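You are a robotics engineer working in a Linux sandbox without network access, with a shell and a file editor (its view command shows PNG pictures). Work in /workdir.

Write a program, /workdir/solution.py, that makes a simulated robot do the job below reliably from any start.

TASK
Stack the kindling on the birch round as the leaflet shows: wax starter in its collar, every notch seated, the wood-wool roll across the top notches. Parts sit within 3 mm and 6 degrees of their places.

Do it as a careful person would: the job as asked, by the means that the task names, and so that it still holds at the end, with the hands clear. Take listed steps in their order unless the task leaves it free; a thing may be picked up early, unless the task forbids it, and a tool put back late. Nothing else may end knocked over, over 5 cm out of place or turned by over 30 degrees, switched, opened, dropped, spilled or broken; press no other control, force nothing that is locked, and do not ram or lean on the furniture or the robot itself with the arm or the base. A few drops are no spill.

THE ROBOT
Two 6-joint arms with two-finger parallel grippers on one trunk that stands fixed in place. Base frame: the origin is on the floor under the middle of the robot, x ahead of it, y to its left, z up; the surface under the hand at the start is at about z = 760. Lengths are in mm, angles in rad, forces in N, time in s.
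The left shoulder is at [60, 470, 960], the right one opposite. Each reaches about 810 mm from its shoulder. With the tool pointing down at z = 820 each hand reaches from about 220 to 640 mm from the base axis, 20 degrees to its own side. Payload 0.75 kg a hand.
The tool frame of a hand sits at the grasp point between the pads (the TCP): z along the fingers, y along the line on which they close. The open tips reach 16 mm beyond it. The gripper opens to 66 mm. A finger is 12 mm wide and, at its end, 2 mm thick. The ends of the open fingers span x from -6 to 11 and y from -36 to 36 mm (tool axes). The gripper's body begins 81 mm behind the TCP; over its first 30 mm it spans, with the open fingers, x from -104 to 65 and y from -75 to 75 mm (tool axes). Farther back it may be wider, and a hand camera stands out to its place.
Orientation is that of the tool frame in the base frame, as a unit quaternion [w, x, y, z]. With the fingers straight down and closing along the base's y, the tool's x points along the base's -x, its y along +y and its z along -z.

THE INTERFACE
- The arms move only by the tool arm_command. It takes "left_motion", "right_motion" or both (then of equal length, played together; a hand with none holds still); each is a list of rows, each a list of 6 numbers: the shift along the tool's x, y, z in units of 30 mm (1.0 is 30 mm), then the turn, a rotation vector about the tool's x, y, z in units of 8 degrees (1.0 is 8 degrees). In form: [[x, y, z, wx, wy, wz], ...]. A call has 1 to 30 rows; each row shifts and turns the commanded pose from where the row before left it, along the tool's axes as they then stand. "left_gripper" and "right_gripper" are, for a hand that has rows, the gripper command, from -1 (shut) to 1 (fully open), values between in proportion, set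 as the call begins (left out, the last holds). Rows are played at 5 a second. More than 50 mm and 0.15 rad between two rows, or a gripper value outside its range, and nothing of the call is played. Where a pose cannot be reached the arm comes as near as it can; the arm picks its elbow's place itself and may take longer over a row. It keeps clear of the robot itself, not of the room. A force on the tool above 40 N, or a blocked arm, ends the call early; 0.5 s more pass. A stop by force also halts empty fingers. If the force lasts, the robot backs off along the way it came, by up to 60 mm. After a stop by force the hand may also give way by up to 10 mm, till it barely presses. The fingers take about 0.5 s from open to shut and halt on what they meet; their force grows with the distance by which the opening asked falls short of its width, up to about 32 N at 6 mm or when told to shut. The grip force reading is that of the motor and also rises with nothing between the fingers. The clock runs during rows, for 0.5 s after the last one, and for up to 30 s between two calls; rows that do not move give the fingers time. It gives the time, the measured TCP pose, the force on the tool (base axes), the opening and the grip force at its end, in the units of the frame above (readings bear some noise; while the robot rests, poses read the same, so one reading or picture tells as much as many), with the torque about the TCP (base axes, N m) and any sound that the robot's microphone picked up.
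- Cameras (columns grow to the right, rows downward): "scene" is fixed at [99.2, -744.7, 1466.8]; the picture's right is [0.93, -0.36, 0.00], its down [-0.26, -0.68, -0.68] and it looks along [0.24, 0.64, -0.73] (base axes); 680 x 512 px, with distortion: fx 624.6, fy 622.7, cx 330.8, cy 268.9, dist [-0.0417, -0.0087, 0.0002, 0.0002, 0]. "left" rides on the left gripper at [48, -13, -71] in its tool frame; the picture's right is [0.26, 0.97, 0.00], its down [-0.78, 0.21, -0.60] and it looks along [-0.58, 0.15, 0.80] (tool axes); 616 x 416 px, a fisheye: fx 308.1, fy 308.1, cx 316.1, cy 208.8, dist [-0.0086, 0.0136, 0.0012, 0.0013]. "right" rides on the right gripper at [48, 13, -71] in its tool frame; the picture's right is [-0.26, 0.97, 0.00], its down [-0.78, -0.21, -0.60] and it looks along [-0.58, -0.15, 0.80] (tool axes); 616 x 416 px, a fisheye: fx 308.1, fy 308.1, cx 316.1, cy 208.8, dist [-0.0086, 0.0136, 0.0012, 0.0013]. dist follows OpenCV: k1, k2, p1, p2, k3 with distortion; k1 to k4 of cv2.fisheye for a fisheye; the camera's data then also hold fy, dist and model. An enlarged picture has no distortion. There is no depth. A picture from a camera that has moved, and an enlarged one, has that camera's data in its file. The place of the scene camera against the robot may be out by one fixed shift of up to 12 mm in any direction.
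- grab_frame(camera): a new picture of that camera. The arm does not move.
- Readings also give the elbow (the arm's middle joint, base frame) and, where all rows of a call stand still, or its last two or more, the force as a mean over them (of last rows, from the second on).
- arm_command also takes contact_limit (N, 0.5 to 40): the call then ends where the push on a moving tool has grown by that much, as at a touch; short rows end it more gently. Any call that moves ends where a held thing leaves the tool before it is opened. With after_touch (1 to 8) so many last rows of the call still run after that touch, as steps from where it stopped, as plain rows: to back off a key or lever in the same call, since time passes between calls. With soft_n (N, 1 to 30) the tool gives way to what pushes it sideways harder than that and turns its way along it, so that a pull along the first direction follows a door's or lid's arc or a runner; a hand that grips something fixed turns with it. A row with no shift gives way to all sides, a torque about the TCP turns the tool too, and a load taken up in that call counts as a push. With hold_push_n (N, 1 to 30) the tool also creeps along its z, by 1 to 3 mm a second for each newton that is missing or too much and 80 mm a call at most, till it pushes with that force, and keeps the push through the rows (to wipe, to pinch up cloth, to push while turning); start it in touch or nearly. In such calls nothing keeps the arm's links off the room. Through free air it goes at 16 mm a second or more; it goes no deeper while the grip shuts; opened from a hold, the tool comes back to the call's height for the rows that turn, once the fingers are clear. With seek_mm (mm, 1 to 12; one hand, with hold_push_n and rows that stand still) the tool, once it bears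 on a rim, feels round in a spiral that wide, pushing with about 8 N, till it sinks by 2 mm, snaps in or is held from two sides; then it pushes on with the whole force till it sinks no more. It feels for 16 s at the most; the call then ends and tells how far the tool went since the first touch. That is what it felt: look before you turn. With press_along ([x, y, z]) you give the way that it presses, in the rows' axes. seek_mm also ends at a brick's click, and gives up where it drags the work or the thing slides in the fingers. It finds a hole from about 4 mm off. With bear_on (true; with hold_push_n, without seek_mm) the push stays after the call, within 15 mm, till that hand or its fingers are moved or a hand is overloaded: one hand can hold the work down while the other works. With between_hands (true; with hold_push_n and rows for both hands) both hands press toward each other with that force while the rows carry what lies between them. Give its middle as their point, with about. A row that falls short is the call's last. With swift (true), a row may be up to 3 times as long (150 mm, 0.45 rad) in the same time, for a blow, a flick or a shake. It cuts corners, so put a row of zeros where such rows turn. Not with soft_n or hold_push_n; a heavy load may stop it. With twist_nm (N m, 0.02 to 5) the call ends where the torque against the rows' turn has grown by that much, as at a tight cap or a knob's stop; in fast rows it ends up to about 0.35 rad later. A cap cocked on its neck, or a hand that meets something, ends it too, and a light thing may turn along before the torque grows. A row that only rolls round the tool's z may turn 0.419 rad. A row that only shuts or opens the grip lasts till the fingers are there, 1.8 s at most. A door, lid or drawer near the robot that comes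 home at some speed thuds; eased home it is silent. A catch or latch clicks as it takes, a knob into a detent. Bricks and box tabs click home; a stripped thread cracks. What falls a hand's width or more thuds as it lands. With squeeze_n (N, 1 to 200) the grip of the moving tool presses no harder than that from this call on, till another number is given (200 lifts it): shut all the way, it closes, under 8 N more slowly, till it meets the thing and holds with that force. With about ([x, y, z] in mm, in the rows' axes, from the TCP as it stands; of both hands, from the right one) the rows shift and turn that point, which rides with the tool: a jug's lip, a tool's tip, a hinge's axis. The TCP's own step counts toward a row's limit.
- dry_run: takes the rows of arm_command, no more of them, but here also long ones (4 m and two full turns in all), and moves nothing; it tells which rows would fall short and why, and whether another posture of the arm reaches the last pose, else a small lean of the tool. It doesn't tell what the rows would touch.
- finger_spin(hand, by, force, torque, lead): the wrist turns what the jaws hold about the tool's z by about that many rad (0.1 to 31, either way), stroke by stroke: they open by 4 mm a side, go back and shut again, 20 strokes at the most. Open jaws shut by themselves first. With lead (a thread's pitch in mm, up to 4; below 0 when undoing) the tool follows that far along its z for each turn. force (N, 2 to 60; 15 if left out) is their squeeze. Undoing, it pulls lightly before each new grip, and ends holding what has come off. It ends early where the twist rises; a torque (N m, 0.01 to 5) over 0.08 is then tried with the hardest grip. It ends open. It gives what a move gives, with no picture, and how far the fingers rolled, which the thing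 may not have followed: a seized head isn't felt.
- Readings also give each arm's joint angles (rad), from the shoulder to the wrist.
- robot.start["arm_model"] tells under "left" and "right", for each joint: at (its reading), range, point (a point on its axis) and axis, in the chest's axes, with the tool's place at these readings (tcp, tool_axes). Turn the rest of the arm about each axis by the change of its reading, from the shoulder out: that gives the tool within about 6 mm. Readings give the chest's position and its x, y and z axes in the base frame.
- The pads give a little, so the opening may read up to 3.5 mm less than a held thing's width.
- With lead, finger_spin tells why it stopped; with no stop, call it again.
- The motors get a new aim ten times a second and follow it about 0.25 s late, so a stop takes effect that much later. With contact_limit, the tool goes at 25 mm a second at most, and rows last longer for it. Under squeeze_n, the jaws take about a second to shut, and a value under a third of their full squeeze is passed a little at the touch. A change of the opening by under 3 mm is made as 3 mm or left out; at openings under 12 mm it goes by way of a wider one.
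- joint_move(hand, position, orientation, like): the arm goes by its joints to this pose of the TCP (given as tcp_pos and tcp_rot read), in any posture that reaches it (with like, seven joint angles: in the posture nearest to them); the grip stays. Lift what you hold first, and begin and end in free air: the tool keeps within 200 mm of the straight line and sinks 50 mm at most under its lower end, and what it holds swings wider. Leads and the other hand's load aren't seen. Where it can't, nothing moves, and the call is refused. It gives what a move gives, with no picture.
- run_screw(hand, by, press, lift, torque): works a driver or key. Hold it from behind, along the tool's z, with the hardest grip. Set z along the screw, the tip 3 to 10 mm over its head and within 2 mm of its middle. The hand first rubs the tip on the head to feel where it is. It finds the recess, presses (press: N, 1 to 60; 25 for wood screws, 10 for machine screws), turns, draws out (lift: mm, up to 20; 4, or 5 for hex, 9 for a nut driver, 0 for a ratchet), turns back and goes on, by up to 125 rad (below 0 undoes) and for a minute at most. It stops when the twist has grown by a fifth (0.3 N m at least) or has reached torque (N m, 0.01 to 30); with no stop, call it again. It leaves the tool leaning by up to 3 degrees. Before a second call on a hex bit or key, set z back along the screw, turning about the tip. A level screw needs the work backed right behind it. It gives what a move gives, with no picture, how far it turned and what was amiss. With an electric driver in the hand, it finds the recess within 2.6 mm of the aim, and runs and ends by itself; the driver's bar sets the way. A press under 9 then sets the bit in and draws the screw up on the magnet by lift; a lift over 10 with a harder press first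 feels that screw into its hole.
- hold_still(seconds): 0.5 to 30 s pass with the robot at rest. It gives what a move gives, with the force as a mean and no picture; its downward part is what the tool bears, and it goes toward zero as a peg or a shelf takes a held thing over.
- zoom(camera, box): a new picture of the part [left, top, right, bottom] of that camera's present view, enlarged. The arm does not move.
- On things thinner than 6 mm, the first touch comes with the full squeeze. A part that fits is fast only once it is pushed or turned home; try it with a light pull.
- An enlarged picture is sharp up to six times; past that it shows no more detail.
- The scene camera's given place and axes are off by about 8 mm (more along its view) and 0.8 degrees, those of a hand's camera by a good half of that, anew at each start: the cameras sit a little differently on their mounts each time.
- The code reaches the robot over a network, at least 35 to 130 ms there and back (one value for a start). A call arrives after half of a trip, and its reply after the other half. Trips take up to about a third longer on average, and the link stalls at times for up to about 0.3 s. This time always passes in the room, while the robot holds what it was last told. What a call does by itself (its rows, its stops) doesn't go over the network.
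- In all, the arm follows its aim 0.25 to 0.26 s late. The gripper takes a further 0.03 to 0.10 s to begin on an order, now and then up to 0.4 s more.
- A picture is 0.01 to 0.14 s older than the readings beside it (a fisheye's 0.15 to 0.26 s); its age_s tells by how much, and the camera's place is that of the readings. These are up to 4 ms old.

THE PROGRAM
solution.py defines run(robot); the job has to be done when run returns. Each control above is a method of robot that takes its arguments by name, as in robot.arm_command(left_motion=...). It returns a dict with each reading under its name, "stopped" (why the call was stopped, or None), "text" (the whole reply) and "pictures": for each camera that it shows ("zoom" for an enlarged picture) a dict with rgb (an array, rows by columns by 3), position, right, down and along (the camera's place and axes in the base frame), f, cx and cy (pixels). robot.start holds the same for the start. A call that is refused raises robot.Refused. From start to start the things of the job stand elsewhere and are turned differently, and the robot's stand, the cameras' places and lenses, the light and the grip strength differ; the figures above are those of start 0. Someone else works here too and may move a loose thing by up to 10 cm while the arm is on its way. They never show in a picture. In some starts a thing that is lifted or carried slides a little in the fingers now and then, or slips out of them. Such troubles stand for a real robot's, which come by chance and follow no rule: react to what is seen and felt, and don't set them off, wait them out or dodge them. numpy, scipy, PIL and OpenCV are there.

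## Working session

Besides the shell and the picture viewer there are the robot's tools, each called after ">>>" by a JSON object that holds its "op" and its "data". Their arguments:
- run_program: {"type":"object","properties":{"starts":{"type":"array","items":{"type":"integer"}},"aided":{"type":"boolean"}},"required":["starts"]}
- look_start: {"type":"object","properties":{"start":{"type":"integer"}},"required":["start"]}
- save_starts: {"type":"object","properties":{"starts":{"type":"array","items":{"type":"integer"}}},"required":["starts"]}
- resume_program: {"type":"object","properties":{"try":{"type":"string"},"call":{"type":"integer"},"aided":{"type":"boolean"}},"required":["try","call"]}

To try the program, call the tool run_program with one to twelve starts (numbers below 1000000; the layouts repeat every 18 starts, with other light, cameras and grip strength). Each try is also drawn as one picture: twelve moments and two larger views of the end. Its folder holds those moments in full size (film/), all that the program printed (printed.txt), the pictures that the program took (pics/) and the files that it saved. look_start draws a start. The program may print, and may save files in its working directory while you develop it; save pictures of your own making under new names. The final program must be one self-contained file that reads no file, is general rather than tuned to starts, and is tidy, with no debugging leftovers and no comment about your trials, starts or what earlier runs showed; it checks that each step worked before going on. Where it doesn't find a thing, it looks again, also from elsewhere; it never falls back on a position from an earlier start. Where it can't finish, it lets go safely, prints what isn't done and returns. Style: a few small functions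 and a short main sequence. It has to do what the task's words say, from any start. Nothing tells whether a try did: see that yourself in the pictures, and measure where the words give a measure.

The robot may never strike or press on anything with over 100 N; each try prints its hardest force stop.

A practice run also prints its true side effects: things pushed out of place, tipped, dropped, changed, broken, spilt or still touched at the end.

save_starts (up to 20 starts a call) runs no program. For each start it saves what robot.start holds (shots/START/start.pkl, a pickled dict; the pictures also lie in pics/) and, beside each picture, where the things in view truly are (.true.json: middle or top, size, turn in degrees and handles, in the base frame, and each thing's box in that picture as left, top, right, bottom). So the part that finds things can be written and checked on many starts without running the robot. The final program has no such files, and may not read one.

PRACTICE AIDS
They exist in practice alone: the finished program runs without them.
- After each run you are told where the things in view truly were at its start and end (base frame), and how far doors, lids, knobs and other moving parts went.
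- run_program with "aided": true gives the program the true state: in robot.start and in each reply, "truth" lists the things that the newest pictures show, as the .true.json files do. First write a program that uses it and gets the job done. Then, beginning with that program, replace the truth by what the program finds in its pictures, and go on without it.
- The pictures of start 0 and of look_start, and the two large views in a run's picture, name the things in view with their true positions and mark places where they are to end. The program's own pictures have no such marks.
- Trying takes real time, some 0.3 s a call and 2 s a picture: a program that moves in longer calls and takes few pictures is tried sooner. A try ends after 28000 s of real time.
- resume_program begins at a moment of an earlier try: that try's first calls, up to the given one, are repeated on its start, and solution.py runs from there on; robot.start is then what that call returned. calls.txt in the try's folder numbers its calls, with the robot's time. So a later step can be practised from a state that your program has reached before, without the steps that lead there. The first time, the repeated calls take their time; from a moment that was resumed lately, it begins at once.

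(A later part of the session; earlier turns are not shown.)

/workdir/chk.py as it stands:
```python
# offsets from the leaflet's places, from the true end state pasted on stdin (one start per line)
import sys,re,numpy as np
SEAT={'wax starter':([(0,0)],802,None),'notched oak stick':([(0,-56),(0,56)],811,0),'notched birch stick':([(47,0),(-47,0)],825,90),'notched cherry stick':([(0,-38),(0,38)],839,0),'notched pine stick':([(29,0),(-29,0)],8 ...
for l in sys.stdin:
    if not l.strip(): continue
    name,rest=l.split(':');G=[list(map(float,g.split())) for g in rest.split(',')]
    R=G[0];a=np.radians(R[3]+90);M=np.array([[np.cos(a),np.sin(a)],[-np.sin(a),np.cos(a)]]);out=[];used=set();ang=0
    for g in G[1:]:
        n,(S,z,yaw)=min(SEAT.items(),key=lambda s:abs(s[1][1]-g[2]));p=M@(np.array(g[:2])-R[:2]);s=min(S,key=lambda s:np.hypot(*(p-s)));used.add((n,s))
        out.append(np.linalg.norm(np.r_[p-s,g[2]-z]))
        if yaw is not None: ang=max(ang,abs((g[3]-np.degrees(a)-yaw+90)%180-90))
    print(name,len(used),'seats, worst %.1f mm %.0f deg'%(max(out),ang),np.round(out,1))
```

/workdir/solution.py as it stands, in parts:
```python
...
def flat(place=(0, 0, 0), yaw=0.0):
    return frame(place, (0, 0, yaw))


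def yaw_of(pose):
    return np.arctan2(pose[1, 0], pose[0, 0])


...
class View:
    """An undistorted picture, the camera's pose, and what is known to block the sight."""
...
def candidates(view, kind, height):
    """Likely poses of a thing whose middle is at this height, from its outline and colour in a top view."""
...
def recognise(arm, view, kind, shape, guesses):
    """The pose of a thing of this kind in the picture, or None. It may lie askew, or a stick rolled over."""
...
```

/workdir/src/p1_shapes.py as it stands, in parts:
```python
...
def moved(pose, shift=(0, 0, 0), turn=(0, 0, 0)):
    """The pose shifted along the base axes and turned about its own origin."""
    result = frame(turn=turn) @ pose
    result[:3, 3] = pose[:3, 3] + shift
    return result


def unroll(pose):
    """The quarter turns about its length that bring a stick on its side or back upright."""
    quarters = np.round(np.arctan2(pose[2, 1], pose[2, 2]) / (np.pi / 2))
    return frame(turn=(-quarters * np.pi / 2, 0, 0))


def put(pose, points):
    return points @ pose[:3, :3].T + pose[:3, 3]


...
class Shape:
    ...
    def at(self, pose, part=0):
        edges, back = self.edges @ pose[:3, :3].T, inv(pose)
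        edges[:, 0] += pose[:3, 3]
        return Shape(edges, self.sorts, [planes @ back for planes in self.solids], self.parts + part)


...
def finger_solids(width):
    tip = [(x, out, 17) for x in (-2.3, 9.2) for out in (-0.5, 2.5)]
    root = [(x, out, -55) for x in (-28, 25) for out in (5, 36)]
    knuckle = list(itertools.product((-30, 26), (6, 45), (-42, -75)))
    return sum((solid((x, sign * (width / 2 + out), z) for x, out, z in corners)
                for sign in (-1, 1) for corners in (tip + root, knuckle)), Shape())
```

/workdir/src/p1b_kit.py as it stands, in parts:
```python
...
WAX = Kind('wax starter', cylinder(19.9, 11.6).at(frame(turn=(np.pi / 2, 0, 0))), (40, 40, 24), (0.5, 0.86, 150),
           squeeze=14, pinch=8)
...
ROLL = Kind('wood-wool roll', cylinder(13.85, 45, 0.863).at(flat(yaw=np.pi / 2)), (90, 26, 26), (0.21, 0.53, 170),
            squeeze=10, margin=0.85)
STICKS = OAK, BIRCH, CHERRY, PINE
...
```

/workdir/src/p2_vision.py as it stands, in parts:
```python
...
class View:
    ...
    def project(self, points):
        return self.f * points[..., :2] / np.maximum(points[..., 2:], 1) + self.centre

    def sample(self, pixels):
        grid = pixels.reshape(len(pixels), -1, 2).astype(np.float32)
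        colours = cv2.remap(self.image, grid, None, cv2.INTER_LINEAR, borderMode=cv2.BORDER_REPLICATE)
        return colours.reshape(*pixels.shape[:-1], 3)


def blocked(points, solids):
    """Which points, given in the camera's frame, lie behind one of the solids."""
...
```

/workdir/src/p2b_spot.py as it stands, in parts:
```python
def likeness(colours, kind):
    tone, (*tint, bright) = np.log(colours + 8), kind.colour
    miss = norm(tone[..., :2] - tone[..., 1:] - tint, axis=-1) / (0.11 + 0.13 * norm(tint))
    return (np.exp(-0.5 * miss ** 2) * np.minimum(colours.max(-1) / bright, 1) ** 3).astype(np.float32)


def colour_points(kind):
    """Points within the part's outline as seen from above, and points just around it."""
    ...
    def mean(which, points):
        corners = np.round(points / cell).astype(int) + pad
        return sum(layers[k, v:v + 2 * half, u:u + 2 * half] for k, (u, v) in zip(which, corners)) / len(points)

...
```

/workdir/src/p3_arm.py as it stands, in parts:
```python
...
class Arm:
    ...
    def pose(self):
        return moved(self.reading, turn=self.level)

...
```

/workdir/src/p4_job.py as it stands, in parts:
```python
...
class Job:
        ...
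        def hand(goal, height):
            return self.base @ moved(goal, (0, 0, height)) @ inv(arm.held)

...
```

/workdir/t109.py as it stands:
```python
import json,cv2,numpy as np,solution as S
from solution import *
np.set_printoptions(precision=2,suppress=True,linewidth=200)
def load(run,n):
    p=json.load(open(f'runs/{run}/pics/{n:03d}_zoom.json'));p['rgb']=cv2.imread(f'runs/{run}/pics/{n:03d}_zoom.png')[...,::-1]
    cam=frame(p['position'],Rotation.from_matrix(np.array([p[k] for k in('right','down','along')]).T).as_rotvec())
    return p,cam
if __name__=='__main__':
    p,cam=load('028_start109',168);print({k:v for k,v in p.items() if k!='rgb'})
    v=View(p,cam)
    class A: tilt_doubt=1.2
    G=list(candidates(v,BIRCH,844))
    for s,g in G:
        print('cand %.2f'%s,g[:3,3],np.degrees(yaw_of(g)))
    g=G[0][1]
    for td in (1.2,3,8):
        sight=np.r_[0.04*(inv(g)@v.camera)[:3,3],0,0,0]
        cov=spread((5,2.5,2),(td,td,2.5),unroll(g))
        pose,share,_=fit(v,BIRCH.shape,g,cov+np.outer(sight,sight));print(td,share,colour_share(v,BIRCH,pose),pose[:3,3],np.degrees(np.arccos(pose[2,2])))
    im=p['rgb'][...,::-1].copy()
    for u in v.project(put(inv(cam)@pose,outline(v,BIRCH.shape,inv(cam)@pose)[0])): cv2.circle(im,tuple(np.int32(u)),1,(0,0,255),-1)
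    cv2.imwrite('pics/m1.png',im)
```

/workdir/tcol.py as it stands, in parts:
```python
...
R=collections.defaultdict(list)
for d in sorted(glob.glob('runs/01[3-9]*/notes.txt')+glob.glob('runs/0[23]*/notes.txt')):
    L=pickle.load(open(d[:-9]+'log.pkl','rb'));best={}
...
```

View /workdir/pics/m1.png

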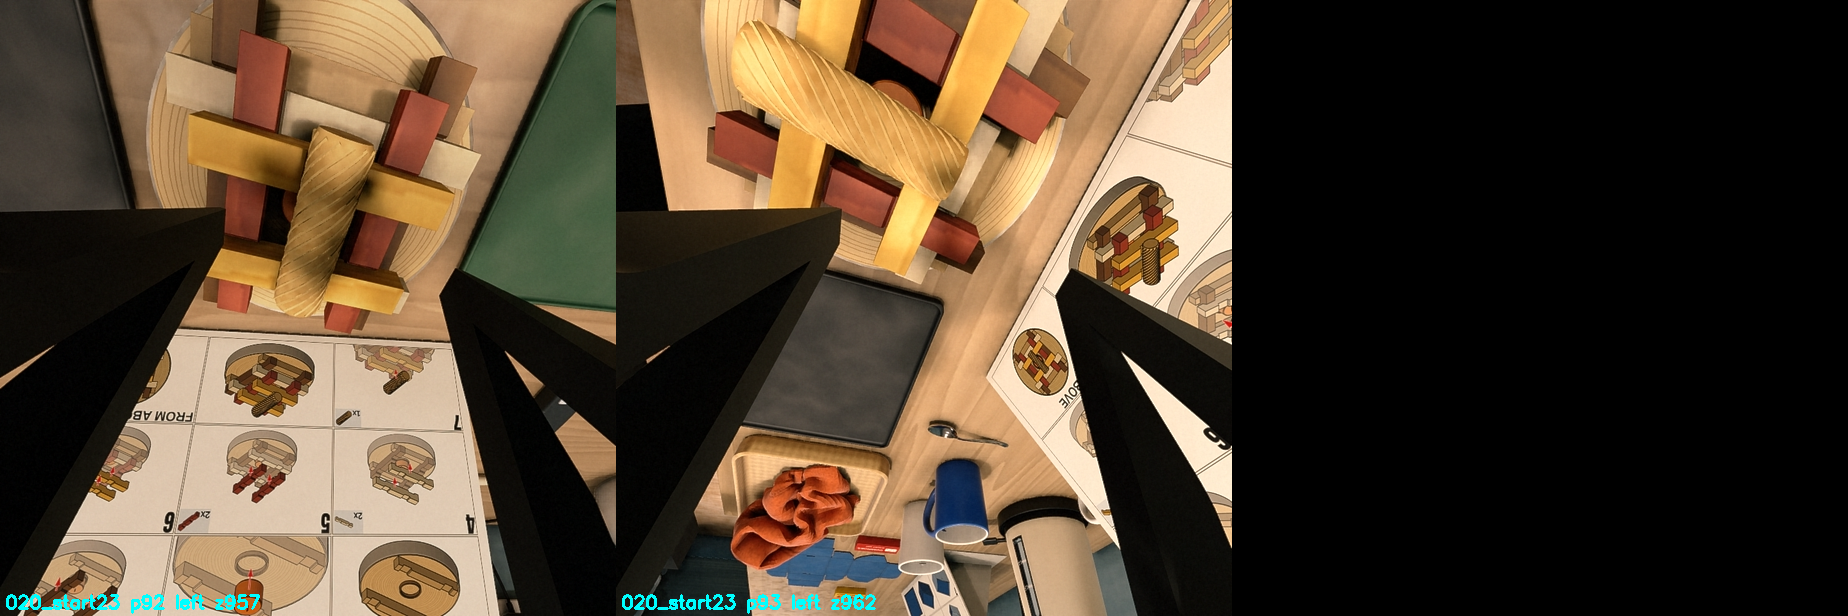

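```bash
cd /workdir && grep " p92 " runs/020_start23/notes.txt | cut -c1-120 | head -14; cat > tcol2.py <<'E'
from t113 import *
import glob,re
def shares(view,kind,pose):
    pts=colour_points(kind)[0];seen=put(inv(view.camera)@pose@unroll(pose),np.c_[pts,np.full(len(pts),0.4*kind.size[2])]);px=view.project(seen)
    shows=(px>0).all(1)&(px<view.size).all(1)&~blocked(seen,view.hidden.at(inv(view.camera)).solids);c=view.sample(px[:,None])[:,0]
    return np.array([np.mean(shows*likeness(c,k)) for k in (kind,*STICKS)])
class V(View):
    def __init__(s,picture,camera,hidden):
        s.image=cv2.GaussianBlur(picture['rgb'].astype(np.float32),(0,0),.7);s.f,s.centre=picture['f'],np.array([picture['cx'],picture['cy']]);s.size=np.array(s.image.shape[1::-1]);s.camera,s.hidden=camera,hidden
out=[]
for d in sorted(glob.glob('runs/01[3-9]*/notes.txt')+glob.glob('runs/0[23]*/notes.txt')):
    L=pickle.load(open(d[:-9]+'log.pkl','rb'))
    for l in open(d):
        m=re.match(r't\d+ c\d+ p(\d+) recognise (wood-wool roll|wax starter) (\S+) (\S+) (\S+) \[(\S+) (\S+) (\S+) yaw',l)
        if m and float(m[4])>.7:
            e=L[int(m[1])];kind=ROLL if 'wool' in m[2] else WAX
            if e['mount'] is None: continue
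            xyz=np.array(m.groups()[5:8],float);f=min(e['fits'],key=lambda f:norm(f['pose'][:3,3]-xyz));hand=moved(e['read'],turn=e['level'])
            s=shares(V({**e['pic'],'rgb':cv2.imdecode(e['pic']['rgb'],1)},hand@e['mount'],finger_solids(e['width']).at(hand)),kind,f['pose'])
            out.append((kind.name,round(s[0]/s[1:].max(),2),d[5:-10],m[1],m[4],str(s),str(xyz)))
for k in (ROLL,WAX):
    W=sorted(o for o in out if o[0]==k.name);print(len(W))
    for w in W[:6]: print(*w)
E
OMP_NUM_THREADS=1 python tcol2.py
```

```text
t636 c417 p92 recognise wood-wool roll 0 0.82 0.41 [427 181 878 yaw -90 tilt 0.1]
34
wood-wool roll 0.85 020_start23 82 0.99 [0.41 0.48 0.   0.05 0.49] [367.  42. 779.]
wood-wool roll 0.92 018_start35 73 0.97 [0.36 0.37 0.   0.03 0.39] [420. -53. 779.]
wood-wool roll 0.92 020_start23 92 0.82 [0.41 0.45 0.21 0.18 0.17] [427. 181. 878.]
wood-wool roll 1.01 014_start15 82 0.93 [0.62 0.5  0.01 0.04 0.61] [ 370. -253.  781.]
wood-wool roll 1.02 013_start6 70 0.98 [0.66 0.4  0.03 0.02 0.65] [358.  52. 779.]
wood-wool roll 1.02 020_start23 90 0.97 [0.66 0.54 0.01 0.05 0.65] [383. 219. 873.]
32
wax starter 1.36 013_start11 7 0.99 [0.44 0.33 0.   0.06 0.31] [390.  52. 779.]
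wax starter 1.53 019_start29 7 0.99 [0.51 0.34 0.01 0.07 0.29] [389.  52. 779.]
wax starter 1.72 014_start11 7 0.99 [0.53 0.3  0.01 0.05 0.31] [390.  52. 779.]
wax starter 3.1 014_start0 7 0.89 [0.84 0.12 0.   0.03 0.27] [330. 110. 776.]
wax starter 3.15 017_start0 7 0.88 [0.83 0.12 0.   0.03 0.26] [331. 109. 775.]
wax starter 3.35 013_start2 7 0.96 [0.78 0.08 0.   0.01 0.23] [321. 297. 778.]
```

```bash
cd /workdir && OMP_NUM_THREADS=1 python - <<'E'
from t113 import *
class A: tilt_doubt=1.2
e=pickle.load(open('runs/020_start23/log.pkl','rb'))[92];hand=moved(e['read'],turn=e['level'])
v=View({**e['pic'],'rgb':cv2.imdecode(e['pic']['rgb'],1)},hand@e['mount'],finger_solids(e['width']).at(hand))
f=recognise(A,v,ROLL,ROLL.shape,list(candidates(v,ROLL,877))+[(0,flat((388,220,877),-0.19))]);print(f[:3,3],np.degrees(yaw_of(f)))
E
cp solution.py final_v4.py; grep -c -i "debug\|truth\|open(\|inject" solution.py
```

```text
[382.7  219.47 873.59] -12.096440337452355
0
```

>>> {"op": "run_program", "data": {"starts": [118,119,120,121,122,123]}}

```text
start 118: the program ran to its end; ended at 493 s after 301 calls; force stops 0; side effects: none; picture: runs/032_start118/film.png
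truly, at the start (base frame, mm): birch round middle [411.0, -66.0, 784.0], turned -92.0 degrees; notched oak stick middle [370.0, 318.0, 776.0], turned -180.0 degrees; notched oak stick middle [354.0, -410.0, 776.0], turned -179.0 degrees; notched birch stick middle [355.0, -463.0, 776.0], turned -179.0 degrees; notched birch stick middle [370.0, 212.0, 776.0], turned -180.0 degrees; notched cherry stick middle [370.0, 265.0, 776.0], turned -180.0 degrees; notched cherry stick middle [352.0, -304.0, 776.0], turned -179.0 degrees; notched pine stick middle [353.0, -357.0, 776.0], turned -179.0 degrees; notched pine stick middle [370.0, 159.0, 776.0], turned -180.0 degrees; wax starter middle [340.0, 103.0, 777.0], turned 90.0 degrees; wood-wool roll middle [351.0, -249.0, 779.0], turned 91.0 degrees; green kindling tray middle [370.0, 210.0, 765.0], turned -90.0 degrees; black kindling tray middle [353.0, -355.0, 765.0], turned -89.0 degrees; teaspoon middle [590.0, -440.0, 767.0], turned 170.0 degrees; kindling leaflet middle [652.0, -102.0, 893.0], turned -87.0 degrees; mug middle [600.0, -560.0, 807.0], turned -120.0 degrees
truly, at the end (base frame, mm): birch round middle [411.0, -66.0, 784.0], turned -92.0 degrees; notched oak stick middle [410.0, -122.0, 811.0], turned -1.0 degrees; notched oak stick middle [413.0, -10.0, 811.0], turned 179.0 degrees; notched birch stick middle [459.0, -67.0, 825.0], turned -91.0 degrees; notched birch stick middle [365.0, -65.0, 825.0], turned 89.0 degrees; notched cherry stick middle [411.0, -104.0, 839.0], turned -2.0 degrees; notched cherry stick middle [413.0, -28.0, 839.0], turned 179.0 degrees; notched pine stick middle [382.0, -66.0, 853.0], turned -91.0 degrees; notched pine stick middle [441.0, -66.0, 853.0], turned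 89.0 degrees; wax starter middle [411.0, -66.0, 802.0], turned 76.0 degrees; wood-wool roll middle [411.0, -66.0, 873.0], turned 88.0 degrees; green shorts middle [393.0, 528.0, 792.0], its own corners (two of the hem, then the upper outer ends) [[400.0, 572.0, 768.0], [394.0, 469.0, 767.0], [382.0, 479.0, 793.0], [348.0, 480.0, 767.0]], the middle of its top edge [403.0, 440.0, 803.0], 27% lying open; black kindling tray middle [353.0, -355.0, 765.0], turned -89.0 degrees; flat shorts basket middle [380.0, 515.0, 775.0], turned 90.0 degrees; green kindling tray middle [370.0, 210.0, 765.0], turned -90.0 degrees; orange t-shirt middle [366.0, -676.0, 803.0], its own corners (two of the hem, then the upper outer ends) [[409.0, -595.0, 768.0], [435.0, -763.0, 778.0], [382.0, -741.0, 767.0], [365.0, -641.0, 767.0]], the middle of its top edge [308.0, -764.0, 773.0], 19% lying open
truly, parts that move: remote power key slides from 0 (shut) to 2 (open) mm: -0 at the start, -0 to -0 on the way, -0 at the end; left table drawer slides from 0 (shut) to 330 (open) mm: 0 at the start, 0 to 0 on the way, 0 at the end; remote louder key slides from 0 (shut) to 2 (open) mm: -0 at the start, -0 to -0 on the way, -0 at the end; remote channel key slides from 0 (shut) to 2 (open) mm: -0 at the start, -0 to -0 on the way, -0 at the end; remote quieter key slides from 0 (shut) to 2 (open) mm: -0 at the start, -0 to -0 on the way, -0 at the end

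start 119: the program ran to its end; ended at 502 s after 301 calls; force stops 0; side effects: none; picture: runs/032_start119/film.png
truly, at the start (base frame, mm): birch round middle [427.0, -118.0, 784.0], turned -86.0 degrees; notched oak stick middle [420.0, 268.0, 776.0], turned -180.0 degrees; notched oak stick middle [424.0, -468.0, 776.0], turned -178.0 degrees; notched birch stick middle [425.0, -521.0, 776.0], turned -178.0 degrees; notched birch stick middle [420.0, 162.0, 776.0], turned -180.0 degrees; notched cherry stick middle [420.0, 215.0, 776.0], turned -180.0 degrees; notched cherry stick middle [420.0, -362.0, 776.0], turned -178.0 degrees; notched pine stick middle [422.0, -415.0, 776.0], turned -178.0 degrees; notched pine stick middle [420.0, 109.0, 776.0], turned -180.0 degrees; wax starter middle [390.0, 53.0, 777.0], turned 90.0 degrees; wood-wool roll middle [418.0, -307.0, 779.0], turned 92.0 degrees; green kindling tray middle [420.0, 160.0, 765.0], turned -90.0 degrees; black kindling tray middle [422.0, -413.0, 765.0], turned -88.0 degrees; kindling leaflet middle [687.0, -81.0, 893.0], turned -98.0 degrees; remote power key middle [600.0, 222.0, 784.0], slid to -0.0 (shut 0.0, open 2.0); teaspoon middle [640.0, -490.0, 767.0], turned 170.0 degrees
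truly, at the end (base frame, mm): birch round middle [427.0, -118.0, 784.0], turned -86.0 degrees; notched oak stick middle [424.0, -62.0, 811.0], turned 4.0 degrees; notched oak stick middle [431.0, -174.0, 811.0], turned -176.0 degrees; notched birch stick middle [474.0, -115.0, 825.0], turned -86.0 degrees; notched birch stick middle [381.0, -121.0, 825.0], turned 94.0 degrees; notched cherry stick middle [430.0, -156.0, 839.0], turned 4.0 degrees; notched cherry stick middle [425.0, -79.0, 839.0], turned -176.0 degrees; notched pine stick middle [398.0, -120.0, 853.0], turned -86.0 degrees; notched pine stick middle [457.0, -115.0, 853.0], turned 94.0 degrees; wax starter middle [428.0, -118.0, 802.0], turned 77.0 degrees; wood-wool roll middle [427.0, -118.0, 873.0], turned 94.0 degrees; green shorts middle [443.0, 478.0, 792.0], its own corners (two of the hem, then the upper outer ends) [[450.0, 522.0, 768.0], [444.0, 419.0, 767.0], [432.0, 429.0, 793.0], [398.0, 430.0, 767.0]], the middle of its top edge [453.0, 390.0, 803.0], 27% lying open; black kindling tray middle [422.0, -413.0, 765.0], turned -88.0 degrees; flat shorts basket middle [430.0, 465.0, 775.0], turned 90.0 degrees; green kindling tray middle [420.0, 160.0, 765.0], turned -90.0 degrees; right table drawer middle [460.0, -450.0, 650.0], slid to 0.0 (shut 0.0, open 330.0)
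truly, parts that move: remote power key slides from 0 (shut) to 2 (open) mm: -0 at the start, -0 to -0 on the way, -0 at the end; right table drawer slides from 0 (shut) to 330 (open) mm: 0 at the start, 0 to 0 on the way, 0 at the end; left table drawer slides from 0 (shut) to 330 (open) mm: 0 at the start, 0 to 0 on the way, 0 at the end; remote louder key slides from 0 (shut) to 2 (open) mm: -0 at the start, -0 to -0 on the way, -0 at the end; remote channel key slides from 0 (shut) to 2 (open) mm: -0 at the start, -0 to -0 on the way, -0 at the end

start 120: the program ran to its end; ended at 533 s after 315 calls; force stops 0; side effects: none; picture: runs/032_start120/film.png
truly, at the start (base frame, mm): birch round middle [374.0, 136.0, 784.0], turned -89.0 degrees; notched oak stick middle [370.0, 518.0, 776.0], turned -180.0 degrees; notched oak stick middle [351.0, -217.0, 776.0], turned -178.0 degrees; notched birch stick middle [353.0, -270.0, 776.0], turned -178.0 degrees; notched birch stick middle [370.0, 412.0, 776.0], turned -180.0 degrees; notched cherry stick middle [370.0, 465.0, 776.0], turned -180.0 degrees; notched cherry stick middle [348.0, -111.0, 776.0], turned -178.0 degrees; notched pine stick middle [350.0, -164.0, 776.0], turned -178.0 degrees; notched pine stick middle [370.0, 359.0, 776.0], turned -180.0 degrees; wax starter middle [340.0, 303.0, 777.0], turned 90.0 degrees; wood-wool roll middle [347.0, -56.0, 779.0], turned 92.0 degrees; black kindling tray middle [350.0, -162.0, 765.0], turned -88.0 degrees; green kindling tray middle [370.0, 410.0, 765.0], turned -90.0 degrees; teaspoon middle [590.0, -240.0, 767.0], turned 170.0 degrees; kindling leaflet middle [615.0, 116.0, 893.0], turned -92.0 degrees; remote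 power key middle [550.0, 472.0, 784.0], slid to -0.0 (shut 0.0, open 2.0)
truly, at the end (base frame, mm): birch round middle [375.0, 136.0, 784.0], turned -89.0 degrees; notched oak stick middle [375.0, 192.0, 811.0], turned -179.0 degrees; notched oak stick middle [376.0, 79.0, 811.0], turned 1.0 degrees; notched birch stick middle [329.0, 135.0, 825.0], turned -89.0 degrees; notched birch stick middle [423.0, 136.0, 825.0], turned 91.0 degrees; notched cherry stick middle [375.0, 174.0, 839.0], turned -180.0 degrees; notched cherry stick middle [376.0, 98.0, 839.0], turned 0.0 degrees; notched pine stick middle [404.0, 136.0, 853.0], turned -89.0 degrees; notched pine stick middle [346.0, 135.0, 853.0], turned 90.0 degrees; wax starter middle [376.0, 136.0, 802.0], turned 75.0 degrees; wood-wool roll middle [375.0, 136.0, 873.0], turned 90.0 degrees; orange t-shirt middle [366.0, -476.0, 803.0], its own corners (two of the hem, then the upper outer ends) [[409.0, -395.0, 768.0], [435.0, -563.0, 778.0], [382.0, -541.0, 767.0], [365.0, -441.0, 767.0]], the middle of its top edge [308.0, -564.0, 773.0], 19% lying open; green kindling tray middle [370.0, 410.0, 765.0], turned -90.0 degrees; flat t-shirt basket middle [380.0, -465.0, 775.0], turned 90.0 degrees; remote power key middle [550.0, 472.0, 784.0], slid to -0.0 (shut 0.0, open 2.0); black kindling tray middle [350.0, -162.0, 765.0], turned -88.0 degrees
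truly, parts that move: remote power key slides from 0 (shut) to 2 (open) mm: -0 at the start, -0 to -0 on the way, -0 at the end; remote louder key slides from 0 (shut) to 2 (open) mm: -0 at the start, -0 to -0 on the way, -0 at the end; remote channel key slides from 0 (shut) to 2 (open) mm: -0 at the start, -0 to -0 on the way, -0 at the end; left table drawer slides from 0 (shut) to 330 (open) mm: 0 at the start, 0 to 0 on the way, 0 at the end; right table drawer slides from 0 (shut) to 330 (open) mm: 0 at the start, 0 to 0 on the way, 0 at the end
Trying again, as the cherry stick is no longer where it was.

start 121: the program ran to its end; ended at 535 s after 350 calls; force stops 0; side effects: none; picture: runs/032_start121/film.png
truly, at the start (base frame, mm): birch round middle [373.0, 213.0, 784.0], turned -90.0 degrees; notched oak stick middle [374.0, 615.0, 776.0], turned -176.0 degrees; notched oak stick middle [370.0, -115.0, 776.0], turned -180.0 degrees; notched birch stick middle [370.0, -168.0, 776.0], turned -180.0 degrees; notched birch stick middle [382.0, 510.0, 776.0], turned -176.0 degrees; notched cherry stick middle [378.0, 562.0, 776.0], turned -176.0 degrees; notched cherry stick middle [370.0, -9.0, 776.0], turned 180.0 degrees; notched pine stick middle [370.0, -62.0, 776.0], turned -180.0 degrees; notched pine stick middle [386.0, 457.0, 776.0], turned -176.0 degrees; wax starter middle [360.0, 399.0, 777.0], turned 94.0 degrees; wood-wool roll middle [370.0, 46.0, 779.0], turned 90.0 degrees; black kindling tray middle [370.0, -60.0, 765.0], turned -90.0 degrees; green kindling tray middle [382.0, 508.0, 765.0], turned -86.0 degrees; right table drawer middle [410.0, -100.0, 650.0], slid to 0.0 (shut 0.0, open 330.0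); remote power key middle [550.0, 572.0, 784.0], slid to -0.0 (shut 0.0, open 2.0); teaspoon middle [590.0, -140.0, 767.0], turned 170.0 degrees
truly, at the end (base frame, mm): birch round middle [374.0, 213.0, 784.0], turned -90.0 degrees; notched oak stick middle [374.0, 270.0, 811.0], turned -179.0 degrees; notched oak stick middle [374.0, 158.0, 811.0], turned 0.0 degrees; notched birch stick middle [327.0, 214.0, 825.0], turned -89.0 degrees; notched birch stick middle [421.0, 214.0, 825.0], turned 91.0 degrees; notched cherry stick middle [375.0, 176.0, 839.0], turned -179.0 degrees; notched cherry stick middle [374.0, 251.0, 839.0], turned -179.0 degrees; notched pine stick middle [403.0, 214.0, 853.0], turned -90.0 degrees; notched pine stick middle [345.0, 212.0, 853.0], turned 91.0 degrees; wax starter middle [374.0, 214.0, 802.0], turned 64.0 degrees; wood-wool roll middle [374.0, 213.0, 873.0], turned 91.0 degrees; orange t-shirt middle [366.0, -376.0, 803.0], its own corners (two of the hem, then the upper outer ends) [[409.0, -295.0, 768.0], [435.0, -463.0, 778.0], [382.0, -441.0, 767.0], [365.0, -341.0, 767.0]], the middle of its top edge [308.0, -464.0, 773.0], 19% lying open; flat t-shirt basket middle [380.0, -365.0, 775.0], turned 90.0 degrees; green kindling tray middle [382.0, 508.0, 765.0], turned -86.0 degrees; mug middle [600.0, -420.0, 807.0], turned -70.0 degrees; remote power key middle [550.0, 572.0, 784.0], slid to -0.0 (shut 0.0, open 2.0)
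truly, parts that move: right table drawer slides from 0 (shut) to 330 (open) mm: 0 at the start, 0 to 0 on the way, 0 at the end; remote power key slides from 0 (shut) to 2 (open) mm: -0 at the start, -0 to -0 on the way, -0 at the end; remote louder key slides from 0 (shut) to 2 (open) mm: -0 at the start, -0 to -0 on the way, -0 at the end; left table drawer slides from 0 (shut) to 330 (open) mm: 0 at the start, 0 to 0 on the way, 0 at the end; remote channel key slides from 0 (shut) to 2 (open) mm: -0 at the start, -0 to -0 on the way, -0 at the end
Trying again, as the oak stick has not stayed in its seat.
Trying again, as the left arm stopped in row 7 (left hand): the held thing left the tool; the commanded pose is now the measured one.

start 122: the program ran to its end; ended at 561 s after 326 calls; force stops 0; side effects: none; picture: runs/032_start122/film.png
truly, at the start (base frame, mm): birch round middle [449.0, -124.0, 784.0], turned -85.0 degrees; notched oak stick middle [439.0, 270.0, 776.0], turned 177.0 degrees; notched oak stick middle [420.0, -465.0, 776.0], turned -180.0 degrees; notched birch stick middle [420.0, -518.0, 776.0], turned -180.0 degrees; notched birch stick middle [433.0, 164.0, 776.0], turned 177.0 degrees; notched cherry stick middle [436.0, 217.0, 776.0], turned 177.0 degrees; notched cherry stick middle [420.0, -359.0, 776.0], turned 180.0 degrees; notched pine stick middle [420.0, -412.0, 776.0], turned -180.0 degrees; notched pine stick middle [430.0, 112.0, 776.0], turned 177.0 degrees; wax starter middle [396.0, 57.0, 777.0], turned 87.0 degrees; wood-wool roll middle [420.0, -304.0, 779.0], turned 90.0 degrees; black kindling tray middle [420.0, -410.0, 765.0], turned -90.0 degrees; green kindling tray middle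 [433.0, 162.0, 765.0], turned -93.0 degrees; teaspoon middle [640.0, -490.0, 767.0], turned 170.0 degrees; orange t-shirt middle [416.0, -726.0, 803.0], its own corners (two of the hem, then the upper outer ends) [[459.0, -645.0, 768.0], [485.0, -813.0, 778.0], [432.0, -791.0, 767.0], [415.0, -691.0, 767.0]], the middle of its top edge [358.0, -814.0, 773.0], 19% lying open; mug middle [650.0, -610.0, 807.0], turned -120.0 degrees
truly, at the end (base frame, mm): birch round middle [449.0, -123.0, 784.0], turned -85.0 degrees; notched oak stick middle [445.0, -68.0, 811.0], turned 5.0 degrees; notched oak stick middle [455.0, -179.0, 811.0], turned -175.0 degrees; notched birch stick middle [497.0, -119.0, 825.0], turned -85.0 degrees; notched birch stick middle [403.0, -128.0, 825.0], turned 95.0 degrees; notched cherry stick middle [453.0, -161.0, 839.0], turned 5.0 degrees; notched cherry stick middle [447.0, -86.0, 839.0], turned -175.0 degrees; notched pine stick middle [479.0, -121.0, 853.0], turned -85.0 degrees; notched pine stick middle [421.0, -126.0, 853.0], turned 95.0 degrees; wax starter middle [450.0, -123.0, 802.0], turned 71.0 degrees; wood-wool roll middle [449.0, -123.0, 873.0], turned 95.0 degrees; green shorts middle [443.0, 478.0, 792.0], its own corners (two of the hem, then the upper outer ends) [[450.0, 522.0, 768.0], [444.0, 419.0, 767.0], [432.0, 429.0, 793.0], [398.0, 430.0, 767.0]], the middle of its top edge [453.0, 390.0, 803.0], 27% lying open; flat shorts basket middle [430.0, 465.0, 775.0], turned 90.0 degrees; black kindling tray middle [420.0, -410.0, 765.0], turned -90.0 degrees; green kindling tray middle [433.0, 162.0, 765.0], turned -93.0 degrees; right table drawer middle [460.0, -450.0, 650.0], slid to 0.0 (shut 0.0, open 330.0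)
truly, parts that move: right table drawer slides from 0 (shut) to 330 (open) mm: 0 at the start, 0 to 0 on the way, 0 at the end; remote power key slides from 0 (shut) to 2 (open) mm: -0 at the start, -0 to -0 on the way, -0 at the end; left table drawer slides from 0 (shut) to 330 (open) mm: 0 at the start, 0 to 0 on the way, 0 at the end; remote louder key slides from 0 (shut) to 2 (open) mm: -0 at the start, -0 to -0 on the way, -0 at the end; remote channel key slides from 0 (shut) to 2 (open) mm: -0 at the start, -0 to -0 on the way, -0 at the end

start 123: the program ran to its end; ended at 512 s after 313 calls; force stops 0; side effects: none; picture: runs/032_start123/film.png
truly, at the start (base frame, mm): birch round middle [399.0, -83.0, 784.0], turned -89.0 degrees; notched oak stick middle [356.0, 311.0, 776.0], turned -173.0 degrees; notched oak stick middle [379.0, -416.0, 776.0], turned -177.0 degrees; notched birch stick middle [381.0, -469.0, 776.0], turned -177.0 degrees; notched birch stick middle [370.0, 206.0, 776.0], turned -173.0 degrees; notched cherry stick middle [363.0, 259.0, 776.0], turned -173.0 degrees; notched cherry stick middle [374.0, -310.0, 776.0], turned -177.0 degrees; notched pine stick middle [376.0, -363.0, 776.0], turned -177.0 degrees; notched pine stick middle [377.0, 154.0, 776.0], turned -173.0 degrees; wax starter middle [354.0, 94.0, 777.0], turned 97.0 degrees; wood-wool roll middle [372.0, -255.0, 779.0], turned 93.0 degrees; black kindling tray middle [376.0, -361.0, 765.0], turned -87.0 degrees; green kindling tray middle [370.0, 204.0, 765.0], turned -83.0 degrees; kindling leaflet middle [649.0, -60.0, 893.0], turned -91.0 degrees; teaspoon middle [590.0, -440.0, 767.0], turned 170.0 degrees; mug middle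 [600.0, -560.0, 807.0], turned -120.0 degrees
truly, at the end (base frame, mm): birch round middle [399.0, -83.0, 784.0], turned -89.0 degrees; notched oak stick middle [401.0, -139.0, 811.0], turned 2.0 degrees; notched oak stick middle [398.0, -27.0, 811.0], turned -178.0 degrees; notched birch stick middle [447.0, -81.0, 825.0], turned -88.0 degrees; notched birch stick middle [352.0, -84.0, 825.0], turned 92.0 degrees; notched cherry stick middle [401.0, -120.0, 839.0], turned 2.0 degrees; notched cherry stick middle [398.0, -45.0, 839.0], turned -178.0 degrees; notched pine stick middle [428.0, -82.0, 853.0], turned -88.0 degrees; notched pine stick middle [371.0, -83.0, 853.0], turned 92.0 degrees; wax starter middle [399.0, -83.0, 802.0], turned 84.0 degrees; wood-wool roll middle [398.0, -83.0, 873.0], turned 92.0 degrees; green shorts middle [393.0, 528.0, 792.0], its own corners (two of the hem, then the upper outer ends) [[400.0, 572.0, 768.0], [394.0, 469.0, 767.0], [382.0, 479.0, 793.0], [348.0, 480.0, 767.0]], the middle of its top edge [403.0, 440.0, 803.0], 27% lying open; black kindling tray middle [376.0, -361.0, 765.0], turned -87.0 degrees; flat shorts basket middle [380.0, 515.0, 775.0], turned 90.0 degrees; orange t-shirt middle [366.0, -676.0, 803.0], its own corners (two of the hem, then the upper outer ends) [[409.0, -595.0, 768.0], [435.0, -763.0, 778.0], [382.0, -741.0, 767.0], [365.0, -641.0, 767.0]], the middle of its top edge [308.0, -764.0, 773.0], 19% lying open; green kindling tray middle [370.0, 204.0, 765.0], turned -83.0 degrees
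truly, parts that move: remote power key slides from 0 (shut) to 2 (open) mm: -0 at the start, -0 to -0 on the way, -0 at the end; left table drawer slides from 0 (shut) to 330 (open) mm: 0 at the start, 0 to 0 on the way, 0 at the end; remote louder key slides from 0 (shut) to 2 (open) mm: -0 at the start, -0 to -0 on the way, -0 at the end; remote channel key slides from 0 (shut) to 2 (open) mm: -0 at the start, -0 to -0 on the way, -0 at the end; right table drawer slides from 0 (shut) to 330 (open) mm: 0 at the start, 0 to 0 on the way, 0 at the end; remote quieter key slides from 0 (shut) to 2 (open) mm: -0 at the start, -0 to -0 on the way, -0 at the end
```

```bash
cd /workdir && cmp solution.py final_v4.py; python chk.py <<'E'
118: 411 -66 784 -92, 410 -122 811 -1, 413 -10 811 179, 459 -67 825 -91, 365 -65 825 89, 411 -104 839 -2, 413 -28 839 179, 382 -66 853 -91, 441 -66 853 89, 411 -66 802 76, 411 -66 873 88
119: 427 -118 784 -86, 424 -62 811 4, 431 -174 811 -176, 474 -115 825 -86, 381 -121 825 94, 430 -156 839 4, 425 -79 839 -176, 398 -120 853 -86, 457 -115 853 94, 428 -118 802 77, 427 -118 873 94
120: 375 136 784 -89, 375 192 811 -179, 376 79 811 1, 329 135 825 -89, 423 136 825 91, 375 174 839 -180, 376 98 839 0, 404 136 853 -89, 346 135 853 90, 376 136 802 75, 375 136 873 90
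121: 374 213 784 -90, 374 270 811 -179, 374 158 811 0, 327 214 825 -89, 421 214 825 91, 375 176 839 -179, 374 251 839 -179, 403 214 853 -90, 345 212 853 91, 374 214 802 64, 374 213 873 91
122: 449 -123 784 -85, 445 -68 811 5, 455 -179 811 -175, 497 -119 825 -85, 403 -128 825 95, 453 -161 839 5, 447 -86 839 -175, 479 -121 853 -85, 421 -126 853 95, 450 -123 802 71, 449 -123 873 95
123: 399 -83 784 -89, 401 -139 811 2, 398 -27 811 -178, 447 -81 825 -88, 352 -84 825 92, 401 -120 839 2, 398 -45 839 -178, 428 -82 853 -88, 371 -83 853 92, 399 -83 802 84, 398 -83 873 92
E
```

```text
118 10 seats, worst 1.4 mm 1 deg [1.  0.1 1.2 1.2 1.3 0.7 1.  1.4 0.  0. ]
119 10 seats, worst 1.4 mm 0 deg [0.9 0.2 0.3 0.9 0.4 1.3 0.1 1.4 1.  0. ]
120 10 seats, worst 1.3 mm 1 deg [1.  1.  1.  1.3 0.7 0.3 0.5 0.5 1.  0. ]
121 10 seats, worst 1.4 mm 1 deg [1.  1.  1.  1.  1.4 0.  1.  1.  1.  0. ]
122 10 seats, worst 1.6 mm 0 deg [1.2 1.1 1.2 1.2 0.7 1.6 1.2 1.  1.  0. ]
123 10 seats, worst 1.7 mm 1 deg [1.  0.  1.6 0.2 1.7 0.3 0.5 1.1 0.  1. ]
```

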